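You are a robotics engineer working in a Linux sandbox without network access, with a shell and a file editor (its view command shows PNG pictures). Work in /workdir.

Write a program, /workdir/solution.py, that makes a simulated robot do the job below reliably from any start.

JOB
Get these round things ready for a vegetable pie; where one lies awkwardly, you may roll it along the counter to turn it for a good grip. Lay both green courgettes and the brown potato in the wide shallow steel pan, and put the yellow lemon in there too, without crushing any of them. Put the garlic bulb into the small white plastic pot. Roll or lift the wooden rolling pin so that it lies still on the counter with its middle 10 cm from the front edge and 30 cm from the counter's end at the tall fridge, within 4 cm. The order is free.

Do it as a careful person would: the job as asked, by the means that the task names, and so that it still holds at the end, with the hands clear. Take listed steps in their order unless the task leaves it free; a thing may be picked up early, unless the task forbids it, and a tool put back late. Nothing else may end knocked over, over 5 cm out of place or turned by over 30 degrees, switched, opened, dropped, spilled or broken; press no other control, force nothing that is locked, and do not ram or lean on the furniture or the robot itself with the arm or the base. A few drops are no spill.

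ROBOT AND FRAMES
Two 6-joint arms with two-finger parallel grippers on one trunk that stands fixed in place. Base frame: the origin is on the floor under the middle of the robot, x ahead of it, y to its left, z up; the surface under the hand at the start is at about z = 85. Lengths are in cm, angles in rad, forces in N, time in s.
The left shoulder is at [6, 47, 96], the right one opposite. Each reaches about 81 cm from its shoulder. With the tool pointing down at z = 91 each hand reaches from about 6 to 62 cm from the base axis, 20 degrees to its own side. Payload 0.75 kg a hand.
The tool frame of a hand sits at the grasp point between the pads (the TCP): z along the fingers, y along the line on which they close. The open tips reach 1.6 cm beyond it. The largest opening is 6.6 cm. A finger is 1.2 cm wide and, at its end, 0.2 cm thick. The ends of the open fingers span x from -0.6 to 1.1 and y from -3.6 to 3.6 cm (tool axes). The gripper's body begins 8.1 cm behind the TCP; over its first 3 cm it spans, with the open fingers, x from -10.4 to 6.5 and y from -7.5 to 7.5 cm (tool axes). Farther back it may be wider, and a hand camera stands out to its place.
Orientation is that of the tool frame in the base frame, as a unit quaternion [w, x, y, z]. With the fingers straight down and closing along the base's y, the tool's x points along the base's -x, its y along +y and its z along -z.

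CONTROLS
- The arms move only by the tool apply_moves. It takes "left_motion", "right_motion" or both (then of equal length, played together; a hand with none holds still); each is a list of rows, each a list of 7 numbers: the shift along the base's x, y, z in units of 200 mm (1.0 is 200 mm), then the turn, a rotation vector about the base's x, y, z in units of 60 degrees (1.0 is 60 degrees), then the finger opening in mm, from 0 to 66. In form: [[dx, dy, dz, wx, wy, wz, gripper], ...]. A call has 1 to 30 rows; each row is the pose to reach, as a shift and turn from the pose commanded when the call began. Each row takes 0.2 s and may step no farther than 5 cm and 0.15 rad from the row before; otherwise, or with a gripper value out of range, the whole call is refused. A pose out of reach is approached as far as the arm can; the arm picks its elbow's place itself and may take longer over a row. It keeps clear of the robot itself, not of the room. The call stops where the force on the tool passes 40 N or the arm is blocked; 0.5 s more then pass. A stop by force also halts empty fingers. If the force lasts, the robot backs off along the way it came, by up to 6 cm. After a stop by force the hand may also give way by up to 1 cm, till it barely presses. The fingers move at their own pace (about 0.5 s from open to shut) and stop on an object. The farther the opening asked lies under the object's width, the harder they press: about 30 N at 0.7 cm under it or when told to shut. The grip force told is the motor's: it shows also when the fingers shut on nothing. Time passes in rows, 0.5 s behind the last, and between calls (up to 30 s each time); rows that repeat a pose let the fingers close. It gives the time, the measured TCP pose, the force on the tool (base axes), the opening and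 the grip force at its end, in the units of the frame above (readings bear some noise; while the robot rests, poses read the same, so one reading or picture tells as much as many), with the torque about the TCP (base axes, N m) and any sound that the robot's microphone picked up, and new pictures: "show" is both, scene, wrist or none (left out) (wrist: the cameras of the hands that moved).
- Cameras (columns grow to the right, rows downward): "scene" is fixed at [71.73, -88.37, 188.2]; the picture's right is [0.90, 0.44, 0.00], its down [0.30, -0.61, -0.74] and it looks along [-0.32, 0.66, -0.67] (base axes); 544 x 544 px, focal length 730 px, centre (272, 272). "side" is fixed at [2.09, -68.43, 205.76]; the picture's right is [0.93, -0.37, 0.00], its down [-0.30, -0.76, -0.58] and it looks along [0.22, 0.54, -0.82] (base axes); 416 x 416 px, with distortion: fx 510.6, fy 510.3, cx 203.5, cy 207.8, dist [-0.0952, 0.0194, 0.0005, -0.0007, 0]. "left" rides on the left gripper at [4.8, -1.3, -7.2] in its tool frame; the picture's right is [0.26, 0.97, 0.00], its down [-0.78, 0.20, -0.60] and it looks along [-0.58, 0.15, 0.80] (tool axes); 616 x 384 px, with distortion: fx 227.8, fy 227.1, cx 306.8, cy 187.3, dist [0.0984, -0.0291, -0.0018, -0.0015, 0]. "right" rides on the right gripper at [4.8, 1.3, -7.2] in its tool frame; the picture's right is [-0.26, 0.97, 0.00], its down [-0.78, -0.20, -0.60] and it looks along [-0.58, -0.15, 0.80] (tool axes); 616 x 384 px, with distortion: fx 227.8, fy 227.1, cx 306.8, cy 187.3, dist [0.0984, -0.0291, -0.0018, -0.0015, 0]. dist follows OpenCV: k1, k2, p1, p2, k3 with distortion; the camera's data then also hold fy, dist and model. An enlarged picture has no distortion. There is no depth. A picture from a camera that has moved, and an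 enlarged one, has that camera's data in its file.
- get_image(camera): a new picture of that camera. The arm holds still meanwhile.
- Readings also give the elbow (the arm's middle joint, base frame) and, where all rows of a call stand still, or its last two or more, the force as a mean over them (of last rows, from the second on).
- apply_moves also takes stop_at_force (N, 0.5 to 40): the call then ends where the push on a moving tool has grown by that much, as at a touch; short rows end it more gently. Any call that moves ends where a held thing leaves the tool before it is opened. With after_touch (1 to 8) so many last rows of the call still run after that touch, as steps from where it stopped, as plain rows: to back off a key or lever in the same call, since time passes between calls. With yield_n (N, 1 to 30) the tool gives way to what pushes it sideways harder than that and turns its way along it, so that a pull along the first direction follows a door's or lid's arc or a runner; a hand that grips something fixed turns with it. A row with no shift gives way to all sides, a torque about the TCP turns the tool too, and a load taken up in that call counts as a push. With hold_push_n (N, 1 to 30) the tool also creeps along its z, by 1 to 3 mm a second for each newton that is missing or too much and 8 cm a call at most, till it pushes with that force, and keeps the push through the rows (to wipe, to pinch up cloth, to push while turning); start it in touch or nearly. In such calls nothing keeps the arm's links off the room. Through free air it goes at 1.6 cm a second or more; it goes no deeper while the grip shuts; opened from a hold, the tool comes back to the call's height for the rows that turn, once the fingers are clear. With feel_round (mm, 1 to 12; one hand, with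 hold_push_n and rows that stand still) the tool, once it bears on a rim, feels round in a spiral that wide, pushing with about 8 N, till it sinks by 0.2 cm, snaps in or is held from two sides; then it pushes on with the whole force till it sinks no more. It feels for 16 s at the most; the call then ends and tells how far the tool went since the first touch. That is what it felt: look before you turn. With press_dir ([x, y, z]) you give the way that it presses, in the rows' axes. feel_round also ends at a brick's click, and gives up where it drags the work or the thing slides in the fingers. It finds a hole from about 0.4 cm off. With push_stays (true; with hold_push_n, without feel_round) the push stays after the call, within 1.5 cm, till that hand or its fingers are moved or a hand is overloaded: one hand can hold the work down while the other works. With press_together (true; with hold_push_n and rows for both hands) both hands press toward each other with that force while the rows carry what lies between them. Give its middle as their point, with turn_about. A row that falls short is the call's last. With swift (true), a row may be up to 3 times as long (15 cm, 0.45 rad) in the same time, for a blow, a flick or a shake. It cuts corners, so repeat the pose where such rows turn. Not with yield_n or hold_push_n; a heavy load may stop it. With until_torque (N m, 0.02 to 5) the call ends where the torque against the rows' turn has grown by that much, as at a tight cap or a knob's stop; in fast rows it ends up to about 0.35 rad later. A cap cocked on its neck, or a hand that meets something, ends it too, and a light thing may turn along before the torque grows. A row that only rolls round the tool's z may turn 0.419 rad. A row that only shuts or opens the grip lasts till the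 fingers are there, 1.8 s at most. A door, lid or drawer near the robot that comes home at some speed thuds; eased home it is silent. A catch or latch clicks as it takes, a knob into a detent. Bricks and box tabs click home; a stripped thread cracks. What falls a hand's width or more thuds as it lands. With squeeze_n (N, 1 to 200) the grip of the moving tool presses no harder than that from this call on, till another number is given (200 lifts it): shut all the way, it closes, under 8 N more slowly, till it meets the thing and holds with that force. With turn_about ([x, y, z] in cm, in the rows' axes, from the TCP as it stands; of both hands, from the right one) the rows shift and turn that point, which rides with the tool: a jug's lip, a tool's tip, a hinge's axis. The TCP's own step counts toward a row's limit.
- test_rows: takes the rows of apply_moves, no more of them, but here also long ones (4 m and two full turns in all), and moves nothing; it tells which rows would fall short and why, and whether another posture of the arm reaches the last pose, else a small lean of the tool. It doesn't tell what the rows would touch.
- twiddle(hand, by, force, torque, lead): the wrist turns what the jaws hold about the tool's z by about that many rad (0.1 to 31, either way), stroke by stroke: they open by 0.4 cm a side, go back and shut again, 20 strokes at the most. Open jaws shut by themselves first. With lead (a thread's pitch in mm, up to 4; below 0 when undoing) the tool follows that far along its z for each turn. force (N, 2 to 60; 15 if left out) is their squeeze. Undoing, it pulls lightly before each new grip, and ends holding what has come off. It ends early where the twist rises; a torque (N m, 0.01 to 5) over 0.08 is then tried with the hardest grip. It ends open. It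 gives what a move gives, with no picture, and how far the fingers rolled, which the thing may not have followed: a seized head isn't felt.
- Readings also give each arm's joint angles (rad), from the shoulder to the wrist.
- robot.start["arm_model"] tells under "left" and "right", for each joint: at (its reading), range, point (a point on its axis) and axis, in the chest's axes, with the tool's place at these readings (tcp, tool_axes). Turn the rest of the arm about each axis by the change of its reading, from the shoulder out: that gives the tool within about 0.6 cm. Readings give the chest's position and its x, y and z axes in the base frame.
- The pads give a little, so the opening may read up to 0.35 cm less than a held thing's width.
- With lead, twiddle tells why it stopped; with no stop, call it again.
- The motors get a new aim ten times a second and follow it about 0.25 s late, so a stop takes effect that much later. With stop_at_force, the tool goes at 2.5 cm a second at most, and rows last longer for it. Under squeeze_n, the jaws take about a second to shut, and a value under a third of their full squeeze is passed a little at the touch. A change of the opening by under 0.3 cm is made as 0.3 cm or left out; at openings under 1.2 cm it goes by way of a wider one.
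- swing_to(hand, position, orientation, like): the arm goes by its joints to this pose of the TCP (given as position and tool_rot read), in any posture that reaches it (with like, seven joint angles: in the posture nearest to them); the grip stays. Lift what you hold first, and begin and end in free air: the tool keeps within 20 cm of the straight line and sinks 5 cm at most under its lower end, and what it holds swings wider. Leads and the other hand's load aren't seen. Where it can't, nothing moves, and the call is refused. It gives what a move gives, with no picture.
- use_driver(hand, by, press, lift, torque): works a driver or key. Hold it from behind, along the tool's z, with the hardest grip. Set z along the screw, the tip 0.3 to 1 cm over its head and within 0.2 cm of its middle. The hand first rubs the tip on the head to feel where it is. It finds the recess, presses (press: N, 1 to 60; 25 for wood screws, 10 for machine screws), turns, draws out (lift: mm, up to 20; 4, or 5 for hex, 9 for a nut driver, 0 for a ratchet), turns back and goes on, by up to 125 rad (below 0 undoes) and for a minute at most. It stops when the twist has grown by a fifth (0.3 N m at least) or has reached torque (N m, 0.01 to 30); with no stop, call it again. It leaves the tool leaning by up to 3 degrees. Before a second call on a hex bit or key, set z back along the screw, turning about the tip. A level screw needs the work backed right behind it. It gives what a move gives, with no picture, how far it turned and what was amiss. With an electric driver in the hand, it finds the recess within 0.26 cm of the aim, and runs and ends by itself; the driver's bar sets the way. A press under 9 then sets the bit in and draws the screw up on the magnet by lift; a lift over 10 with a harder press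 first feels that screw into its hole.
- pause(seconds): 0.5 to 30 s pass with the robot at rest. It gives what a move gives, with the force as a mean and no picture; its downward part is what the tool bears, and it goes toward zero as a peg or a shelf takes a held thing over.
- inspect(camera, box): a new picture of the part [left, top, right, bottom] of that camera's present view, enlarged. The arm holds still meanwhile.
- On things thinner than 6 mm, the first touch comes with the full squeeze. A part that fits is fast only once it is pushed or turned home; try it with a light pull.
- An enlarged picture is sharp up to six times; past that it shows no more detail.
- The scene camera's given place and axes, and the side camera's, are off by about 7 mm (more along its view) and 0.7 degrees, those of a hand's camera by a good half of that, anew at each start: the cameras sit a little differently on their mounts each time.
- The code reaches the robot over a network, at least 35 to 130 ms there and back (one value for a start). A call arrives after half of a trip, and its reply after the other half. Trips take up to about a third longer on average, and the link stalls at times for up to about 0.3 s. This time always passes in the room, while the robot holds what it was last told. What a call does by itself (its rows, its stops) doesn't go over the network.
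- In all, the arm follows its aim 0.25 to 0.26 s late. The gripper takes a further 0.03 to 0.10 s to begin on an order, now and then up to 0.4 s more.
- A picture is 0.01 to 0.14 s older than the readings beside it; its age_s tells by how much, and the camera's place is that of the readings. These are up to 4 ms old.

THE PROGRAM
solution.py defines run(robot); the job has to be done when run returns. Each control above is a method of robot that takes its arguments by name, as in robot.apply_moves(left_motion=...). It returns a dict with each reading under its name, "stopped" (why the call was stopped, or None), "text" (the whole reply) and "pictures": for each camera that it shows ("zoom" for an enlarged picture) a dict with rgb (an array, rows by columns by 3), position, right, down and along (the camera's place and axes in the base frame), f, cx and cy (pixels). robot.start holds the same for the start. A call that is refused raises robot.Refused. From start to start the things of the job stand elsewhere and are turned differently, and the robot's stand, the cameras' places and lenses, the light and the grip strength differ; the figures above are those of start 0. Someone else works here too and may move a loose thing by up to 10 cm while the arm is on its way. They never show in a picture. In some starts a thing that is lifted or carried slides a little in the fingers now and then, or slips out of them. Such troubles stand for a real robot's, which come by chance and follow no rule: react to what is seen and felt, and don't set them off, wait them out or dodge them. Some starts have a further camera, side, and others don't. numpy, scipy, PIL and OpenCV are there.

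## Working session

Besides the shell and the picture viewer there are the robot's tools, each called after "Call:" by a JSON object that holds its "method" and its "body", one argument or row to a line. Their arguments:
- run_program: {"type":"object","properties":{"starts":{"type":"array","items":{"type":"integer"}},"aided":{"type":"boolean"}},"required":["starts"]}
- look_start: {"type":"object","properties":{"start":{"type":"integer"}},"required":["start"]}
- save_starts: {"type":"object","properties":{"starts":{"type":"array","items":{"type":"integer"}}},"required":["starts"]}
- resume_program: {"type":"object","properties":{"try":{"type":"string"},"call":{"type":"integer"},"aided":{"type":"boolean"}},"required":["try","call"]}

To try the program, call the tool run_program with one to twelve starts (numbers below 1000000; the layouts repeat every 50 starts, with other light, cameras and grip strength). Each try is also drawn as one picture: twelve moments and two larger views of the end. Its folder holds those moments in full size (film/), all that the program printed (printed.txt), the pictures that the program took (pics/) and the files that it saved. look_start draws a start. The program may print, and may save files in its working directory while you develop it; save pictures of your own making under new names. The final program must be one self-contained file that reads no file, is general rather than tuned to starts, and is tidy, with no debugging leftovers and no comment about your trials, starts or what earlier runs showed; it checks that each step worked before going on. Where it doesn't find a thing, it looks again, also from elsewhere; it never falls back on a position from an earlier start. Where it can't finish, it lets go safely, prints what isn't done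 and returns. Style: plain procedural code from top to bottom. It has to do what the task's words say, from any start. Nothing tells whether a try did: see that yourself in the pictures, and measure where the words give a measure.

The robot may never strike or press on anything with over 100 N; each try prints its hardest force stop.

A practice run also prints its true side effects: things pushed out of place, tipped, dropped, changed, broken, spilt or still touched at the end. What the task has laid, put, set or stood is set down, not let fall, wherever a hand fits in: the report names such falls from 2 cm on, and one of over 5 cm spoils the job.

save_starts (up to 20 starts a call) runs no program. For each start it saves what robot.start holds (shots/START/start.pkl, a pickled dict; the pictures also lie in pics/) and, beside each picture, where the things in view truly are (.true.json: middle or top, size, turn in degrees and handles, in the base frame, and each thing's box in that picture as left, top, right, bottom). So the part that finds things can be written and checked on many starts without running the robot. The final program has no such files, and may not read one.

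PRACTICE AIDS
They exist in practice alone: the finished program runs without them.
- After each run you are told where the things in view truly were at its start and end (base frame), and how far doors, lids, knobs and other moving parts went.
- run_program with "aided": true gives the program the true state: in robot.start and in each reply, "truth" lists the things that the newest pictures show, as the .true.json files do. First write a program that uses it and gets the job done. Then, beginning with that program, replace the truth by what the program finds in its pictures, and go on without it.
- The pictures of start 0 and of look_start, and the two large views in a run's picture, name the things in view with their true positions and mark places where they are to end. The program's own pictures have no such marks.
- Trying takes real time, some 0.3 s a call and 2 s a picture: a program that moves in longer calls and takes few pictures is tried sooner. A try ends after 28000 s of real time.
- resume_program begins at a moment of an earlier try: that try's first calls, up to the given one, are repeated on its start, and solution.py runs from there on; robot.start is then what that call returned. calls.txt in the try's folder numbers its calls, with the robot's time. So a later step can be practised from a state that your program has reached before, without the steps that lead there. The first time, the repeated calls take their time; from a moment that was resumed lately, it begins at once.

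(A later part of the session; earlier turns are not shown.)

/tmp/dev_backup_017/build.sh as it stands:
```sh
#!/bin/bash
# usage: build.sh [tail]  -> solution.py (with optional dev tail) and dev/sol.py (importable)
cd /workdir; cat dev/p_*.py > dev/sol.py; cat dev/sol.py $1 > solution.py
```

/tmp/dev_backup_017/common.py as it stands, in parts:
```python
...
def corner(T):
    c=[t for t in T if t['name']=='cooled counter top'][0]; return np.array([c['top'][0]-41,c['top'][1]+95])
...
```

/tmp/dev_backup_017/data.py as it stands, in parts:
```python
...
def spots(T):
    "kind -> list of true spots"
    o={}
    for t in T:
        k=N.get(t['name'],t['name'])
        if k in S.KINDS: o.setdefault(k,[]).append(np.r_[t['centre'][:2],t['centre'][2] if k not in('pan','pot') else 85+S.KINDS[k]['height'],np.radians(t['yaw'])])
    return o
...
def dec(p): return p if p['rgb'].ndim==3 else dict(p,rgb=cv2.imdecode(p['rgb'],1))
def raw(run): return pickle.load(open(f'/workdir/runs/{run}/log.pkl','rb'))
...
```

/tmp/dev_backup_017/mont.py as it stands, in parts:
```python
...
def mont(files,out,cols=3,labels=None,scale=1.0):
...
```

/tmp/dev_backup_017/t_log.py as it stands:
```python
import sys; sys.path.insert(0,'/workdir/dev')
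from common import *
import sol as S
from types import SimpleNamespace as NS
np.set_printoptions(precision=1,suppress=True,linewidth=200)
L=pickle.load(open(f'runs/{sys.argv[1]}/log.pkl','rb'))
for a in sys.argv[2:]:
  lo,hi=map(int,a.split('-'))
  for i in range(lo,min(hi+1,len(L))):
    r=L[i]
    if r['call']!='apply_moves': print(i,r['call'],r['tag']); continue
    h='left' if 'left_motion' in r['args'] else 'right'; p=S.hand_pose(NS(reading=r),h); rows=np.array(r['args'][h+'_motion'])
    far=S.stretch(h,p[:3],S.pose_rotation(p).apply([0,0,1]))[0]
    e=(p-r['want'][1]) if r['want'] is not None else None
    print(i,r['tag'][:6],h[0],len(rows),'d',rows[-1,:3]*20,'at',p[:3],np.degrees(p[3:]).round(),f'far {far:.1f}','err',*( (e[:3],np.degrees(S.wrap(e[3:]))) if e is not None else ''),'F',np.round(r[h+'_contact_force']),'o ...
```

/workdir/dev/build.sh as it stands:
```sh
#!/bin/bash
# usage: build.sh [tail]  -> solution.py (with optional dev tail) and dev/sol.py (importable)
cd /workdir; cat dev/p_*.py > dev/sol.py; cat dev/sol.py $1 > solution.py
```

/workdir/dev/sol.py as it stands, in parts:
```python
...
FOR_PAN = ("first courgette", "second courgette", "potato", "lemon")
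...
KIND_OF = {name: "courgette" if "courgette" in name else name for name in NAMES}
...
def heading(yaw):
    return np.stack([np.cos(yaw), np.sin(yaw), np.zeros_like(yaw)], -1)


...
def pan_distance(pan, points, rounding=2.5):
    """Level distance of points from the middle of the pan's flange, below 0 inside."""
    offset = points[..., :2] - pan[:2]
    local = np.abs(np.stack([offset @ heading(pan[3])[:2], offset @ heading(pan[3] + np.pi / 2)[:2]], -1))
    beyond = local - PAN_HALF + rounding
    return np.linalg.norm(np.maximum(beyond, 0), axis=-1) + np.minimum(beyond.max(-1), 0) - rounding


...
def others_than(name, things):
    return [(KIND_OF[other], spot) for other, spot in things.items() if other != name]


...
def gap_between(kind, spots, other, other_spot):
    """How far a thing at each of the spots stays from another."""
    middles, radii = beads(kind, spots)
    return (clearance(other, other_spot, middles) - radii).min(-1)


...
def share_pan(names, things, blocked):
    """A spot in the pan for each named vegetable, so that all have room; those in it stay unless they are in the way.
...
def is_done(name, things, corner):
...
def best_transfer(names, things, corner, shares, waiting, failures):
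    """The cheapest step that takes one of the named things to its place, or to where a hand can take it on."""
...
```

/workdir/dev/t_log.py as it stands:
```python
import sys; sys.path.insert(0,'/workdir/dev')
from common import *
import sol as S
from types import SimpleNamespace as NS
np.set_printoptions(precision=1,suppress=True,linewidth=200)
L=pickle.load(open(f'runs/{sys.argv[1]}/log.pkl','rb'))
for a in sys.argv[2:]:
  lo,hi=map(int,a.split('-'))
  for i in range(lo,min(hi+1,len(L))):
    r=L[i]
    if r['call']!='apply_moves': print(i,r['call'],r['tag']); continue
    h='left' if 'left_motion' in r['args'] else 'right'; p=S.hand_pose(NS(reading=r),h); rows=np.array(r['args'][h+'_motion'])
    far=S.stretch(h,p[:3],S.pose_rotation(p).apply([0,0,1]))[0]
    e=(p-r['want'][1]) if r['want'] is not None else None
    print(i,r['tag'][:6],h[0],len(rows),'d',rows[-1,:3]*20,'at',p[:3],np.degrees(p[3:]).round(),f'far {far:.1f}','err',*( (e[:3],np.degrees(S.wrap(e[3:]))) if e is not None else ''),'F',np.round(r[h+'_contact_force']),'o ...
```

Call:
{"method": "run_program", "body": {
  "starts": [300,301,302,303,304,305,306,307,309,311,312,314],
  "aided": true
}}

```text
start 300: the program ran to its end; ended at 346 s after 188 calls; force stops 0; side effects: none; picture: runs/019_start300/film.png
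truly, at the start (base frame, cm): courgette middle [46.2, -14.9, 87.1], turned -159.0 degrees; wide steel pan middle [52.5, 8.1, 88.2], turned -174.0 degrees; courgette middle [43.0, 31.4, 87.1], turned 0.0 degrees; unpeeled potato middle [35.8, 41.1, 87.4], turned 18.0 degrees; garlic middle [29.1, 48.8, 87.1], turned -93.0 degrees; deli pot middle [59.4, 30.6, 88.1], turned -86.0 degrees; lemon middle [37.2, -31.2, 87.6], turned -159.0 degrees; rolling pin middle [23.6, 5.0, 87.6], turned 86.0 degrees; cooled counter top top [61.0, -40.0, 85.0], turned -90.0 degrees; mince portion middle [56.0, -48.0, 88.9], turned -174.0 degrees; mince portion middle [56.0, -58.0, 88.9], turned 67.0 degrees; mince portion middle [56.0, -68.0, 88.9], turned 56.0 degrees; burger bun middle [68.7, 40.6, 87.1]; prep board middle [61.0, -58.0, 85.9], turned -88.0 degrees; mince portion middle [66.0, -48.0, 88.9], turned 175.0 degrees
truly, at the end (base frame, cm): courgette middle [57.3, 9.5, 87.5], turned -51.0 degrees; wide steel pan middle [52.5, 8.1, 88.2], turned -174.0 degrees; courgette middle [50.3, 8.1, 87.5], turned -65.0 degrees; unpeeled potato middle [42.7, 11.4, 87.8], turned 18.0 degrees; garlic middle [60.0, 30.9, 87.4], turned -70.0 degrees; deli pot middle [59.2, 30.5, 88.1], turned -86.0 degrees; lemon middle [45.8, 3.8, 87.9], turned -158.0 degrees; rolling pin middle [30.5, 24.6, 87.6], turned 88.0 degrees; cooled counter top top [61.0, -40.0, 85.0], turned -90.0 degrees
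PAN@30 gar:l pot:l sec:l lem:r fir:r fir:l rol:l All is in place.

start 301: the program ran to its end; ended at 415 s after 214 calls; force stops 0; side effects: none; picture: runs/019_start301/film.png
truly, at the start (base frame, cm): courgette middle [55.0, -40.1, 87.1], turned 2.0 degrees; wide steel pan middle [60.9, -12.0, 88.2], turned 100.0 degrees; courgette middle [46.0, 10.8, 87.1], turned -178.0 degrees; unpeeled potato middle [29.1, 27.2, 87.4], turned -76.0 degrees; garlic middle [46.5, 31.7, 87.1], turned 51.0 degrees; deli pot middle [67.0, 17.7, 88.1], turned -19.0 degrees; lemon middle [30.5, -34.3, 87.6], turned -76.0 degrees; rolling pin middle [31.1, -7.7, 87.6], turned 89.0 degrees; cooled counter top top [66.0, -45.0, 85.0], turned -90.0 degrees
truly, at the end (base frame, cm): courgette middle [62.3, -19.8, 87.5], turned 14.0 degrees; wide steel pan middle [60.9, -12.0, 88.2], turned 100.0 degrees; courgette middle [59.9, -5.7, 87.1], turned 29.0 degrees; unpeeled potato middle [64.3, -11.8, 87.8], turned 53.0 degrees; garlic middle [66.8, 17.6, 87.5], turned 47.0 degrees; deli pot middle [66.3, 17.7, 88.1], turned -18.0 degrees; lemon middle [55.1, -14.4, 87.9], turned -168.0 degrees; rolling pin middle [35.1, 20.9, 87.6], turned 86.0 degrees; cooled counter top top [66.0, -45.0, 85.0], turned -90.0 degrees
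truly, parts that move: top cold drawer slides from 0 (shut) to 460 (open) mm: 0 at the start, 0 to 0 on the way, 0 at the end; middle counter door turns from 0 (shut) to 105 (open) degrees: 0 at the start, 0 to 0 on the way, 0 at the end
PAN@30 lem:r sec:r gar:l fir:l fir:r pot:l pot:r rol:l All is in place.

start 302: the program ran to its end; ended at 323 s after 175 calls; force stops 0; side effects: none; picture: runs/019_start302/film.png
truly, at the start (base frame, cm): courgette middle [43.1, -43.9, 87.1], turned -95.0 degrees; wide steel pan middle [55.0, -8.3, 88.2], turned -9.0 degrees; courgette middle [42.4, 16.1, 87.1], turned -174.0 degrees; unpeeled potato middle [26.3, 14.6, 87.4], turned 22.0 degrees; garlic middle [46.4, 32.6, 87.1], turned -85.0 degrees; deli pot middle [62.0, 25.2, 88.1], turned -47.0 degrees; lemon middle [32.2, -39.8, 87.6], turned -13.0 degrees; rolling pin middle [27.7, -13.6, 87.6], turned 93.0 degrees; cooled counter top top [61.0, -40.0, 85.0], turned -90.0 degrees
truly, at the end (base frame, cm): courgette middle [62.2, -10.4, 87.5], turned -111.0 degrees; wide steel pan middle [55.0, -8.3, 88.2], turned -9.0 degrees; courgette middle [50.2, -5.6, 87.5], turned 126.0 degrees; unpeeled potato middle [57.2, -5.1, 87.8], turned 66.0 degrees; garlic middle [62.3, 24.7, 87.4], turned -33.0 degrees; deli pot middle [61.6, 24.9, 88.1], turned -49.0 degrees; lemon middle [46.4, -12.9, 88.0], turned 109.0 degrees; rolling pin middle [28.5, 24.9, 87.5], turned 88.0 degrees; cooled counter top top [61.0, -40.0, 85.0], turned -90.0 degrees
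truly, parts that move: top cold drawer slides from 0 (shut) to 460 (open) mm: 0 at the start, 0 to 0 on the way, 0 at the end
PAN@30 lem:r gar:l fir:r sec:l pot:r rol:l All is in place.

start 303: the program ran to its end; ended at 346 s after 196 calls; force stops 0; side effects: none; picture: runs/019_start303/film.png
truly, at the start (base frame, cm): courgette middle [51.1, -12.4, 87.1], turned 62.0 degrees; wide steel pan middle [47.3, 15.9, 88.2], turned -88.0 degrees; courgette middle [48.9, 40.3, 87.1], turned -12.0 degrees; unpeeled potato middle [26.9, 53.8, 87.4], turned -50.0 degrees; garlic middle [38.5, 47.1, 87.1], turned -80.0 degrees; deli pot middle [57.7, 54.6, 88.1], turned -28.0 degrees; lemon middle [36.4, -22.0, 87.6], turned -179.0 degrees; rolling pin middle [24.4, 22.5, 87.6], turned -89.0 degrees; cooled counter top top [61.0, -35.0, 85.0], turned -90.0 degrees; burger bun middle [68.7, 45.6, 87.1]; mince portion middle [56.0, -43.0, 88.9], turned -174.0 degrees; mince portion middle [56.0, -53.0, 88.9], turned 67.0 degrees; mince portion middle [56.0, -63.0, 88.9], turned 56.0 degrees; wiping cloth middle [35.2, -75.1, 85.0], its own corners [[21.3, -64.4, 85.1], [24.2, -88.2, 85.1], [48.2, -85.5, 85.1], [45.4, -61.8, 85.1]], 100% lying open; prep board middle [61.0, -53.0, 85.9], turned -88.0 degrees
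truly, at the end (base frame, cm): courgette middle [47.5, 15.9, 87.5], turned -176.0 degrees; wide steel pan middle [47.3, 15.9, 88.2], turned -88.0 degrees; courgette middle [47.1, 24.0, 87.5], turned 19.0 degrees; unpeeled potato middle [52.2, 8.3, 87.8], turned -45.0 degrees; garlic middle [57.4, 55.6, 87.4], turned -20.0 degrees; deli pot middle [57.6, 54.7, 88.1], turned -27.0 degrees; lemon middle [42.7, 7.9, 88.0], turned -94.0 degrees; rolling pin middle [28.8, 29.6, 87.5], turned -89.0 degrees; cooled counter top top [61.0, -35.0, 85.0], turned -90.0 degrees
truly, parts that move: top cold drawer slides from 0 (shut) to 460 (open) mm: 0 at the start, 0 to 0 on the way, 0 at the end
PAN@30 gar:l sec:l pot:l lem:r fir:r fir:l rol:l All is in place.

start 304: the program ran to its end; ended at 389 s after 201 calls; force stops 0; side effects: none; picture: runs/019_start304/film.png
truly, at the start (base frame, cm): courgette middle [57.6, -10.7, 87.1], turned 171.0 degrees; wide steel pan middle [61.4, 10.5, 88.2], turned 3.0 degrees; courgette middle [63.4, 32.4, 87.1], turned 162.0 degrees; unpeeled potato middle [39.7, 49.5, 87.4], turned 83.0 degrees; garlic middle [47.8, 43.4, 87.1], turned -115.0 degrees; deli pot middle [67.8, 48.0, 88.1], turned -81.0 degrees; lemon middle [41.1, -14.5, 87.6], turned 101.0 degrees; rolling pin middle [38.0, 14.6, 87.6], turned -90.0 degrees; cooled counter top top [71.0, -40.0, 85.0], turned -90.0 degrees; mince portion middle [66.0, -48.0, 88.9], turned -174.0 degrees
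truly, at the end (base frame, cm): courgette middle [60.5, 8.4, 87.1], turned -9.0 degrees; wide steel pan middle [61.4, 10.8, 88.2], turned 3.0 degrees; courgette middle [65.3, 15.5, 87.5], turned 154.0 degrees; unpeeled potato middle [51.4, 15.8, 87.8], turned 13.0 degrees; garlic middle [68.6, 48.1, 87.5], turned -39.0 degrees; deli pot middle [67.6, 48.5, 88.1], turned -81.0 degrees; lemon middle [53.7, 4.5, 88.0], turned 140.0 degrees; rolling pin middle [39.1, 24.7, 87.6], turned -85.0 degrees; cooled counter top top [71.0, -40.0, 85.0], turned -90.0 degrees
PAN@30 STOP 47 stopped in row 2 (left hand): ; gar:l pot:l sec:l lem:l rol:l fir:r fir:l All is in place.

start 305: the program ran to its end; ended at 327 s after 172 calls; force stops 0; side effects: none; picture: runs/019_start305/film.png
truly, at the start (base frame, cm): courgette middle [57.5, -31.5, 87.1], turned -139.0 degrees; wide steel pan middle [55.5, -2.5, 88.2], turned -78.0 degrees; courgette middle [45.3, 22.1, 87.1], turned 178.0 degrees; unpeeled potato middle [30.3, 24.5, 87.4], turned -75.0 degrees; garlic middle [30.4, 36.3, 87.1], turned -175.0 degrees; deli pot middle [51.2, 40.6, 88.1], turned 52.0 degrees; lemon middle [36.0, -40.8, 87.6], turned -147.0 degrees; rolling pin middle [28.9, -3.0, 87.6], turned -90.0 degrees; cooled counter top top [66.0, -45.0, 85.0], turned -90.0 degrees; wiping cloth middle [40.2, -85.1, 85.0], its own corners [[26.3, -74.4, 85.1], [29.2, -98.2, 85.1], [53.2, -95.5, 85.1], [50.4, -71.8, 85.1]], 100% lying open; mince portion middle [61.0, -73.0, 88.9], turned 56.0 degrees; mince portion middle [61.0, -63.0, 88.9], turned 67.0 degrees; mince portion middle [61.0, -53.0, 88.9], turned -174.0 degrees; prep board middle [66.0, -63.0, 85.9], turned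 -88.0 degrees; mince portion middle [71.0, -63.0, 88.9], turned -101.0 degrees; mince portion middle [71.0, -53.0, 88.9], turned 175.0 degrees
truly, at the end (base frame, cm): courgette middle [56.9, -10.4, 87.5], turned -166.0 degrees; wide steel pan middle [55.5, -2.5, 88.2], turned -79.0 degrees; courgette middle [57.3, 1.3, 87.5], turned 130.0 degrees; unpeeled potato middle [47.4, 3.0, 87.8], turned 17.0 degrees; garlic middle [51.6, 40.0, 87.4], turned -87.0 degrees; deli pot middle [51.2, 40.1, 88.1], turned 59.0 degrees; lemon middle [49.6, -4.7, 87.9], turned -167.0 degrees; rolling pin middle [34.2, 19.8, 87.5], turned -101.0 degrees; cooled counter top top [66.0, -45.0, 85.0], turned -90.0 degrees
truly, parts that move: top cold drawer slides from 0 (shut) to 460 (open) mm: 0 at the start, 0 to 0 on the way, 0 at the end
PAN@30 SEARCH garlic@32 gar:l lem:r fir:r pot:l sec:l rol:l All is in place.

start 306: the program ran to its end; ended at 308 s after 171 calls; force stops 0; side effects: none; picture: runs/019_start306/film.png
truly, at the start (base frame, cm): courgette middle [50.5, -25.6, 87.1], turned 12.0 degrees; wide steel pan middle [53.1, -2.5, 88.2], turned 86.0 degrees; courgette middle [48.0, 19.6, 87.1], turned 0.0 degrees; unpeeled potato middle [30.5, 36.9, 87.4], turned 164.0 degrees; garlic middle [40.6, 35.7, 87.1], turned -64.0 degrees; deli pot middle [50.7, 31.6, 88.1], turned 166.0 degrees; lemon middle [27.8, -36.1, 87.6], turned 147.0 degrees; rolling pin middle [31.7, -6.6, 87.6], turned 98.0 degrees; cooled counter top top [66.0, -35.0, 85.0], turned -90.0 degrees
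truly, at the end (base frame, cm): courgette middle [56.0, -8.1, 87.5], turned 55.0 degrees; wide steel pan middle [53.1, -2.5, 88.2], turned 86.0 degrees; courgette middle [53.6, 4.6, 87.5], turned -5.0 degrees; unpeeled potato middle [49.7, -2.0, 87.8], turned 131.0 degrees; garlic middle [51.6, 32.7, 87.4], turned -87.0 degrees; deli pot middle [51.3, 32.5, 88.1], turned 165.0 degrees; lemon middle [45.7, -9.6, 88.0], turned 176.0 degrees; rolling pin middle [33.9, 28.0, 87.5], turned 91.0 degrees; cooled counter top top [66.0, -35.0, 85.0], turned -90.0 degrees
truly, parts that move: top cold drawer slides from 0 (shut) to 460 (open) mm: 0 at the start, 0 to 0 on the way, 0 at the end; middle counter door turns from 0 (shut) to 105 (open) degrees: 0 at the start, 0 to 0 on the way, 0 at the end
PAN@30 gar:l lem:r pot:l fir:r sec:l rol:l All is in place.

start 307: the program ran to its end; ended at 415 s after 224 calls; force stops 0; side effects: none; picture: runs/019_start307/film.png
truly, at the start (base frame, cm): courgette middle [51.1, -17.2, 87.1], turned -39.0 degrees; wide steel pan middle [60.1, 7.5, 88.2], turned 0.0 degrees; courgette middle [51.3, 36.7, 87.1], turned 3.0 degrees; unpeeled potato middle [34.0, 49.3, 87.4], turned -105.0 degrees; garlic middle [46.1, 50.4, 87.1], turned -4.0 degrees; deli pot middle [55.7, 50.4, 88.1], turned 98.0 degrees; lemon middle [37.5, -20.9, 87.6], turned -99.0 degrees; rolling pin middle [32.4, 16.0, 87.6], turned 81.0 degrees; cooled counter top top [66.0, -40.0, 85.0], turned -90.0 degrees; mince portion middle [61.0, -48.0, 88.9], turned -174.0 degrees; mince portion middle [61.0, -58.0, 88.9], turned 67.0 degrees
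truly, at the end (base frame, cm): courgette middle [58.1, 4.3, 87.5], turned 170.0 degrees; wide steel pan middle [60.0, 7.5, 88.2], turned 0.0 degrees; courgette middle [61.8, 10.9, 87.5], turned -26.0 degrees; unpeeled potato middle [49.3, 12.9, 87.8], turned -173.0 degrees; garlic middle [56.0, 50.9, 87.4], turned -5.0 degrees; deli pot middle [55.9, 50.6, 88.1], turned 98.0 degrees; lemon middle [50.4, 0.4, 88.0], turned -99.0 degrees; rolling pin middle [34.2, 23.9, 87.5], turned 94.0 degrees; cooled counter top top [66.0, -40.0, 85.0], turned -90.0 degrees
truly, parts that move: top cold drawer slides from 0 (shut) to 460 (open) mm: 0 at the start, 0 to 0 on the way, 0 at the end
PAN@30 gar:l pot:l fir:l lem:r lem:l sec:r sec:l rol:l All is in place.

start 309: the program ran to its end; ended at 423 s after 215 calls; force stops 0; side effects: none; picture: runs/019_start309/film.png
truly, at the start (base frame, cm): courgette middle [52.8, -30.9, 87.1], turned -100.0 degrees; wide steel pan middle [60.7, -4.2, 88.2], turned 1.0 degrees; courgette middle [40.5, 18.9, 87.1], turned -178.0 degrees; unpeeled potato middle [33.7, 28.5, 87.4], turned 103.0 degrees; garlic middle [42.0, 28.2, 87.1], turned -131.0 degrees; deli pot middle [60.9, 38.3, 88.1], turned -96.0 degrees; lemon middle [29.4, -45.1, 87.6], turned -167.0 degrees; rolling pin middle [30.8, -7.7, 87.6], turned -76.0 degrees; cooled counter top top [66.0, -45.0, 85.0], turned -90.0 degrees
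truly, at the end (base frame, cm): courgette middle [57.5, -0.5, 87.1], turned -167.0 degrees; wide steel pan middle [60.5, -4.3, 88.2], turned 0.0 degrees; courgette middle [65.8, -8.7, 87.1], turned 43.0 degrees; unpeeled potato middle [57.3, -7.6, 87.8], turned -166.0 degrees; garlic middle [61.1, 38.2, 87.4], turned -156.0 degrees; deli pot middle [60.7, 38.6, 88.1], turned -96.0 degrees; lemon middle [50.7, -10.1, 87.9], turned -85.0 degrees; rolling pin middle [35.3, 20.3, 87.5], turned -85.0 degrees; cooled counter top top [66.0, -45.0, 85.0], turned -90.0 degrees
truly, parts that move: top cold drawer slides from 0 (shut) to 460 (open) mm: 0 at the start, 0 to 0 on the way, 0 at the end; middle counter door turns from 0 (shut) to 105 (open) degrees: 0 at the start, 0 to 0 on the way, 0 at the end
PAN@30 gar:l fir:r lem:r sec:l sec:r pot:l pot:r rol:l All is in place.

start 311: the program ran to its end; ended at 364 s after 196 calls; force stops 2, the hardest at 40 N; side effects: none; picture: runs/019_start311/film.png
truly, at the start (base frame, cm): courgette middle [48.8, -34.1, 87.1], turned -10.0 degrees; wide steel pan middle [52.0, -11.1, 88.2], turned 11.0 degrees; courgette middle [45.0, 11.3, 87.1], turned 12.0 degrees; unpeeled potato middle [30.1, 28.2, 87.4], turned -30.0 degrees; garlic middle [44.1, 18.9, 87.1], turned -84.0 degrees; deli pot middle [51.8, 30.6, 88.1], turned -134.0 degrees; lemon middle [38.8, -48.2, 87.6], turned -164.0 degrees; rolling pin middle [29.1, -12.4, 87.6], turned -90.0 degrees; cooled counter top top [66.0, -45.0, 85.0], turned -90.0 degrees
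truly, at the end (base frame, cm): courgette middle [50.8, -11.2, 87.5], turned 87.0 degrees; wide steel pan middle [52.0, -11.1, 88.2], turned 11.0 degrees; courgette middle [57.6, -10.7, 87.5], turned -106.0 degrees; unpeeled potato middle [44.2, -6.7, 87.8], turned -63.0 degrees; garlic middle [51.2, 30.7, 87.4], turned -33.0 degrees; deli pot middle [51.6, 30.2, 88.1], turned -133.0 degrees; lemon middle [44.0, -17.7, 87.9], turned -164.0 degrees; rolling pin middle [34.7, 19.3, 87.6], turned -103.0 degrees; cooled counter top top [66.0, -45.0, 85.0], turned -90.0 degrees
truly, parts that move: top cold drawer slides from 0 (shut) to 460 (open) mm: 0 at the start, 0 to 0 on the way, 0 at the end
PAN@30 gar:l lem:r fir:r pot:l sec:l sec:r STOP 176 stopped in row 10 (left hand):; STOP 177 stopped in row 9 (left hand): ; rol:l All is in place.

start 312: the program ran to its end; ended at 360 s after 196 calls; force stops 0; side effects: none; picture: runs/019_start312/film.png
truly, at the start (base frame, cm): courgette middle [52.1, -27.3, 87.1], turned -99.0 degrees; wide steel pan middle [53.0, 6.0, 88.2], turned -90.0 degrees; courgette middle [47.0, 36.9, 87.1], turned 95.0 degrees; unpeeled potato middle [32.4, 38.6, 87.4], turned 157.0 degrees; garlic middle [39.2, 50.6, 87.1], turned 62.0 degrees; deli pot middle [61.0, 40.5, 88.1], turned 148.0 degrees; lemon middle [39.9, -25.8, 87.6], turned -19.0 degrees; rolling pin middle [31.1, 7.6, 87.6], turned 88.0 degrees; cooled counter top top [66.0, -40.0, 85.0], turned -90.0 degrees; wiping cloth middle [40.2, -80.1, 85.0], its own corners [[26.3, -69.4, 85.1], [29.2, -93.2, 85.1], [53.2, -90.5, 85.1], [50.3, -66.8, 85.1]], 100% lying open; mince portion middle [61.0, -58.0, 88.9], turned 67.0 degrees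; mince portion middle [61.0, -68.0, 88.9], turned 56.0 degrees; mince portion middle [61.0, -48.0, 88.9], turned -174.0 degrees; prep board middle [66.0, -58.0, 85.9], turned -88.0 degrees; mince portion middle [71.0, -58.0, 88.9], turned -101.0 degrees; mince portion middle [71.0, -48.0, 88.9], turned 175.0 degrees
truly, at the end (base frame, cm): courgette middle [60.5, 6.3, 87.5], turned -73.0 degrees; wide steel pan middle [53.2, 7.0, 88.2], turned -90.0 degrees; courgette middle [54.0, 17.5, 87.1], turned -166.0 degrees; unpeeled potato middle [49.4, 9.9, 87.8], turned -170.0 degrees; garlic middle [61.4, 41.5, 87.4], turned 72.0 degrees; deli pot middle [60.8, 41.6, 88.1], turned 140.0 degrees; lemon middle [48.5, 1.6, 87.9], turned 21.0 degrees; rolling pin middle [36.3, 25.8, 87.5], turned 93.0 degrees; cooled counter top top [66.0, -40.0, 85.0], turned -90.0 degrees
truly, parts that move: top cold drawer slides from 0 (shut) to 460 (open) mm: 0 at the start, 0 to 0 on the way, 0 at the end
PAN@30 gar:l sec:l pot:l lem:r rol:l fir:r fir:l All is in place.

start 314: the program ran to its end; ended at 339 s after 177 calls; force stops 2, the hardest at 40 N; side effects: none; picture: runs/019_start314/film.png
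truly, at the start (base frame, cm): courgette middle [52.1, -32.9, 87.1], turned -4.0 degrees; wide steel pan middle [51.8, -9.5, 88.2], turned -93.0 degrees; courgette middle [52.6, 22.0, 87.1], turned 164.0 degrees; unpeeled potato middle [28.3, 19.6, 87.4], turned 90.0 degrees; garlic middle [38.4, 25.7, 87.1], turned -7.0 degrees; deli pot middle [52.9, 33.8, 88.1], turned 101.0 degrees; lemon middle [39.2, -41.6, 87.6], turned 77.0 degrees; rolling pin middle [32.2, -13.6, 87.6], turned -86.0 degrees; cooled counter top top [66.0, -40.0, 85.0], turned -90.0 degrees
truly, at the end (base frame, cm): courgette middle [51.0, -17.8, 87.5], turned 14.0 degrees; wide steel pan middle [51.8, -9.5, 88.2], turned -93.0 degrees; courgette middle [50.9, -3.0, 87.1], turned 132.0 degrees; unpeeled potato middle [57.1, -1.6, 87.8], turned 75.0 degrees; garlic middle [52.7, 34.8, 87.4], turned -10.0 degrees; deli pot middle [52.8, 34.3, 88.1], turned 96.0 degrees; lemon middle [46.9, -10.8, 88.0], turned 25.0 degrees; rolling pin middle [34.0, 26.0, 87.5], turned -88.0 degrees; cooled counter top top [66.0, -40.0, 85.0], turned -90.0 degrees
truly, parts that move: top cold drawer slides from 0 (shut) to 460 (open) mm: 0 at the start, 0 to 0 on the way, 0 at the end
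PAN@30 SEARCH potato@32 SEARCH garlic@37 gar:l lem:r sec:r pot:r fir:l STOP 157 stopped in row 9 (left hand): ; STOP 158 stopped in row 10 (left hand):; rol:l All is in place.
```

```bash
cd /workdir/dev; export OMP_NUM_THREADS=1; cat > t_slip.py <<'E'
"changes of the opening while holding; sounds; come_down results"
from data import *
runs=sorted(os.path.basename(d) for p in sys.argv[1].split(',') for d in glob.glob(f'/workdir/runs/{p}*'))
lefts=[]
for run in runs:
    try: L=raw(run)
    except Exception: continue
    out=[]; prev={}
    for i,r in enumerate(L):
        if r['call']!='apply_moves': continue
        h='left' if 'left_motion' in r['args'] else 'right'; rows=np.array(r['args'][h+'_motion']); op=r[h+'_opening']
        if rows[-1,6]==0 and np.abs(rows[:,:6]).max()>0 and prev.get(h,0)>2 and abs(op-prev[h])>.25: out.append(f'{i}:{prev[h]:.1f}>{op:.1f}')
        prev[h]=op
        snd=[l for l in r['text'].split('\n') if 'sound' in l or 'heard' in l or 'thud' in l]
        if snd: out.append(f'{i}:{snd[0][:50]}')
        if r['stopped'] and 'force' not in r['stopped']: out.append(f'{i}:{r["stopped"][:90]}')
        for n in r.get('notes',[]):
            if n['f']=='come_down': lefts.append((rows[-1,6]==0,n['result']))
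    if out: print(run,out[:7])
A=np.array(lefts)
for k in (0,1): print('held' if k else 'open',np.percentile(A[A[:,0]==k,1],[0,5,50,95,99,100]))
E
python t_slip.py 010,011,012,013,018,019 | cut -c1-420 | head -24
```

```text
010_start57 ['58:heard: thud']
013_start115 ['358:5.6>4.7', '358:stopped in row 2 (left hand): the held thing left the tool; the commanded pose is now the ', '414:5.6>5.1', '414:stopped in row 2 (left hand): the held thing left the tool; the commanded pose is now the ', '415:5.1>4.6']
018_start163 ['107:4.1>0.0', '107:heard: thud', '107:stopped in row 7 (left hand): the held thing left the tool; the commanded pose is now the ']
018_start215 ['38:4.6>4.3']
019_start304 ['47:4.0>0.0', '47:stopped in row 2 (left hand): the held thing left the tool; the commanded pose is now the ']
open [-0.6  -0.17 -0.01  0.14  0.29  0.39]
held [-0.43 -0.09  0.07  5.32  5.91  6.02]
```

```bash
cd /workdir && export OMP_NUM_THREADS=1; python dev/t_log.py 018_start163 100-110 | cut -c1-190; python dev/t_log.py 019_start304 36-51 | cut -c1-190;  python - <<'E' | head
import sys; sys.path.insert(0,'dev')
from data import *
ims=[];labs=[]
for run,lo,hi in(('018_start163',98,112),('019_start304',33,53)):
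    L=raw(run)
    for i in range(lo,hi):
        for c,p in L[i]['pictures'].items():
            im=dec(p)['rgb'][...,::-1]; ims.append(im if c!='scene' else cv2.copyMakeBorder(cv2.resize(im,(384,384)),0,0,0,232,0)); labs.append(f'{run[9:]}/{i}'); print(i,spots(L[i]['truth']).get('garlic'),end=' ')
mont(ims,'dev/a.jpg',4,labs,.6)
E
```

```text
100  l 12 d [ 30.9   3.5 -11.8] at [ 37.6  30.1 100.3] [-75.  -0. -12.] far 40.9 err [-0.3  0.6  0.2] [-0.4 -0.3 -0.2] F [-2.  1.  4.] op 6.57 0.1  
101  l 7 d [ 0.6 -2.3 -8.2] at [38.5 27.9 92.3] [-75.   0. -12.] far 38.2 err [0.4 0.2 0.2] [ 0.3  0.1 -0.4] F [ 3. -1.  6.] op 6.57 0.0  
102  l 4 d [ 0.4 -1.5 -2. ] at [38.6 26.4 90.1] [-75.  -0. -12.] far 38.2 err [-0.3  0.  -0.2] [ 0.3 -0.2 -0. ] F [-6.  4.  3.] op 6.57 0.1  
103  l 2 d [ 0.4 -0.3 -1.3] at [38.9 26.2 88.8] [-75.  -0. -12.] far 38.2 err [-0.1  0.2 -0.1] [-0.3 -0.4  0.4] F [-7.  4.  3.] op 6.57 0.0  
104  l 2 d [ 0.1 -0.4 -1.1] at [39.5 25.6 87.9] [-75.   1. -12.] far 38.2 err [ 0.4 -0.2  0.2] [-0.1  0.6 -0.4] F [ 2. -2.  5.] op 6.57 0.0  
105  l 3 d [0. 0. 0.] at [39.4 25.5 87.7] [-75.   1. -13.] far 38.1 err F [ 5. -3.  6.] op 4.14 9.6  
106  l 12 d [ 0.   0.  13.4] at [39.2 25.6 99.5] [-75.  -1. -11.] far 43.7 err F [ -0.  -0. -10.] op 4.14 9.6  
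107  l 12 d [21.  -6.4 -1. ] at [ 49.7  20.  100.2] [-50.   0. -27.] far 48.3 err [-10.6   1.5   0.2] [-22.5   0.1  13.5] F [ 6. -3.  3.] op 0.0 13.4 STOP 
108  l 16 d [-42.7   6.   11.8] at [  7.1  25.5 112.7] [-90.   0.  -1.] far 42.5 err [ 0.1 -0.5  0.7] [-0.2  0.3 -0.6] F [  2. -11.   8.] op 6.57 0.1  
109 get_image 
110  l 15 d [ 37.    9.8 -12.6] at [ 43.7  35.7 100.2] [-15.   0. -12.] far 42.5 err [-0.4  0.4  0. ] [-0.1  0.   0.3] F [-6.  1. -1.] op 6.57 0.0  
36  l 3 d [0. 0. 0.] at [47.9 43.6 87.3] [-30.   0.   0.] far 43.6 err F [5. 1. 6.] op 3.98 12.3  
37  l 12 d [-0.   0.  13.7] at [47.9 43.6 99.2] [-30.  -1.   3.] far 48.8 err F [  0.  -1. -10.] op 3.94 11.1  
38  l 10 d [16.7  5.3 -1. ] at [64.1 48.8 99.3] [  1.   0. -22.] far 55.1 err [-0.6  0.4 -0.7] [-0.4  0.   0.8] F [-22.  -1.  -5.] op 3.94 11.8  
39 get_image 
40  l 6 d [ 2.8 -0.7 -2.1] at [67.  48.4 97.3] [  1.   0. -23.] far 56.7 err [0.2 0.3 0. ] [ 0.1  0.2 -0.3] F [-20.   0.  -2.] op 3.94 11.9  
41  l 4 d [ 0.5 -0.3 -2.5] at [67.7 48.1 95. ] [  2.   0. -23.] far 56.5 err [ 0.2 -0.   0.2] [ 0.1  0.  -0.5] F [-12.   0.   0.] op 3.94 11.8  
42  l 4 d [ 0.2  0.  -2. ] at [67.8 48.  93.2] [  1.  -0. -23.] far 56.2 err [-0.1 -0.1  0.3] [ 0.1 -0.2 -0.3] F [5. 0. 6.] op 3.94 11.3  
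43  l 2 d [ 0.3  0.1 -1.8] at [68.  48.2 91.4] [  1.   0. -23.] far 56.0 err [-0.1  0.  -0. ] [0.1 0.2 0.1] F [2. 0. 5.] op 3.94 11.8  
44  l 2 d [ 0.3 -0.  -1.2] at [68.2 48.1 89.8] [  1.   0. -22.] far 56.0 err [-0.2 -0.  -0.4] [0.  0.1 0.8] F [-25.   0.  -0.] op 3.94 12.0  
45  l 3 d [0. 0. 0.] at [68.2 48.1 89.9] [  1.  -0. -22.] far 56.1 err F [10. -0.  4.] op 4.33 0.1  
46  l 3 d [0. 0. 0.] at [68.2 48.1 89.9] [  1.   0. -22.] far 56.0 err F [14.  2.  4.] op 3.98 11.8  
47  l 2 d [0.1 0.1 1. ] at [68.9 47.9 91.3] [  1.  -1. -24.] far 56.3 err [ 0.7 -0.2  0.4] [-0.1 -0.5 -1.6] F [-5. -1. -2.] op 0.0 19.6 STOP 
48  l 3 d [0. 0. 0.] at [68.9 48.  91.3] [  1.  -1. -24.] far 56.3 err F [ 4. -1.  2.] op 4.64 0.0  
49  l 2 d [-0.2 -0.   1.2] at [68.5 48.  91.1] [  1.  -1. -23.] far 56.3 err [-0.2  0.  -1.3] [0.  0.  1.3] F [-5.  1. -5.] op 4.64 0.0  
50  l 4 d [-0.1 -0.   2.9] at [68.6 48.  93.1] [  1.  -1. -24.] far 56.8 err [ 0.2  0.  -1. ] [0.  0.  0.9] F [-1. -0. -9.] op 4.64 0.1  
51  l 4 d [-1.1 -0.   3.8] at [67.5 48.  97.1] [  1.  -1. -24.] far 56.9 err F [  0.   0. -10.] op 4.64 0.0  
99 [array([38.3 , 26.8 , 87.1 ,  1.33])] 100 [array([38.3 , 26.8 , 87.1 ,  1.33])] 101 [array([38.3 , 26.8 , 87.1 ,  1.33])] 109 [array([46.3 , 35.  , 86.5 ,  2.36])] 110 [array([46.3 , 35.  , 86.5 ,  2.36])] 111 [array([46.3 , 35.  , 86.5 ,  2.36])] 39 [array([64.3 , 48.9 , 99.1 , -1.17])] 51 [array([68.6 , 48.1 , 87.5 , -0.68])] 
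```

View /workdir/dev/a.jpg

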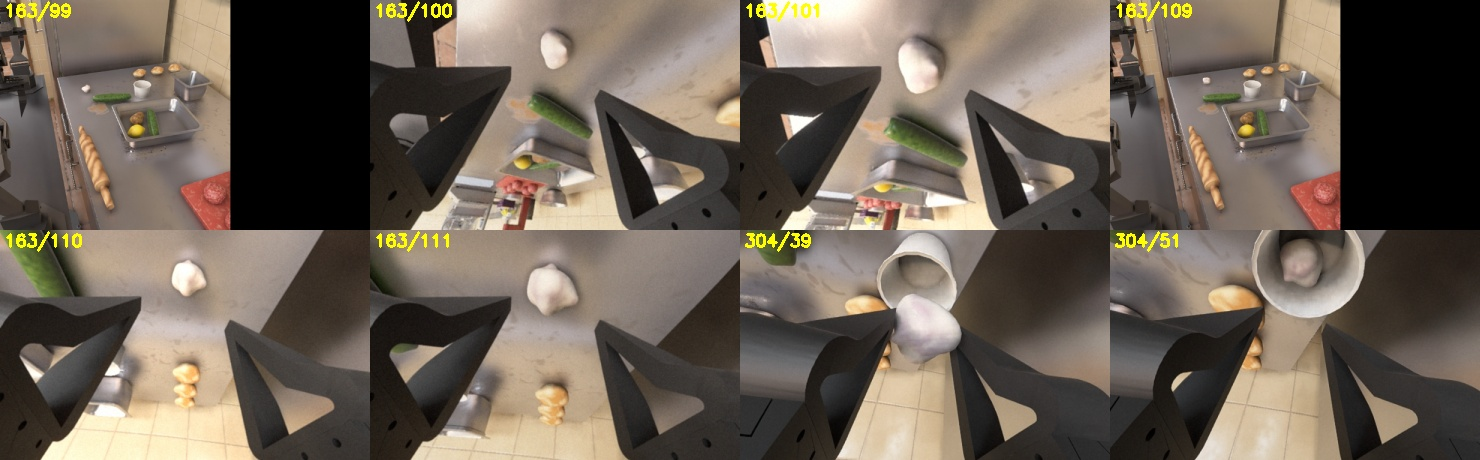

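```bash
cd /workdir/dev && cat > tail_stress.py <<'E'

MODE='move'
_nt=next_transfer; _shifted=set(); _rng=None
def next_transfer(names,things,corner,failures,blocked):
    step=_nt(names,things,corner,failures,blocked)
    if step is None or MODE!='move': return step
    name=victim=step['name']
    if _rng.random()<.3 and name!='rolling pin': victim='pot' if name=='garlic' else 'pan'
    if victim in _shifted or _rng.random()<.3 or victim!='pan' and pan_distance(things['pan'],things[victim])<0: return step
    kind=KIND_OF[victim]
    for _ in range(200):
        d=np.r_[_rng.uniform(3,10)*heading(np.array(_rng.uniform(0,7))),_rng.normal()*.15*(_rng.random()<.5)]; new=things[victim]+d
        riders=[n for n in things if victim=='pan' and n!='pan' and pan_distance(things['pan'],things[n])<0]
        if victim=='pan': ok=all(gap_between(KIND_OF[n],things[n],'pan',new)>0 for n in things if n!='pan' and n not in riders) and new[0]<66; d[3]=0
        else: ok=all(gap_between(kind,new,k,s)>.5 for k,s in others_than(victim,things)) and corner[0]+4<new[0]<66 and new[1]<corner[1]-4
        if ok: break
    else: return step
    keep={n:s.copy() for n,s in things.items()}
    for n in [victim]+riders: things[n]=things[n]+d
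    veg=[n for n in names if n in FOR_PAN]; shares=share_pan(veg,things,blocked) if name in FOR_PAN else {}
    new=best_transfer([name],things,corner,shares,[n for n in names if n!='rolling pin' and not is_done(n,things,corner)],failures)
    if new['cost']>20: things.update(keep); return step
    _shifted.add(victim); print(f'[{victim[:3]} {d[0]:.0f},{d[1]:.0f}]',end='')
    return new
_run2=run
def run(robot):
    global _rng
    _rng=np.random.default_rng(int(abs(robot.start['left_position'][0])*100)); _run2(robot)
E
cat tail_log.py tail_stress.py > /tmp/t.py; ./build.sh /tmp/t.py
```

```text
(no output)
```

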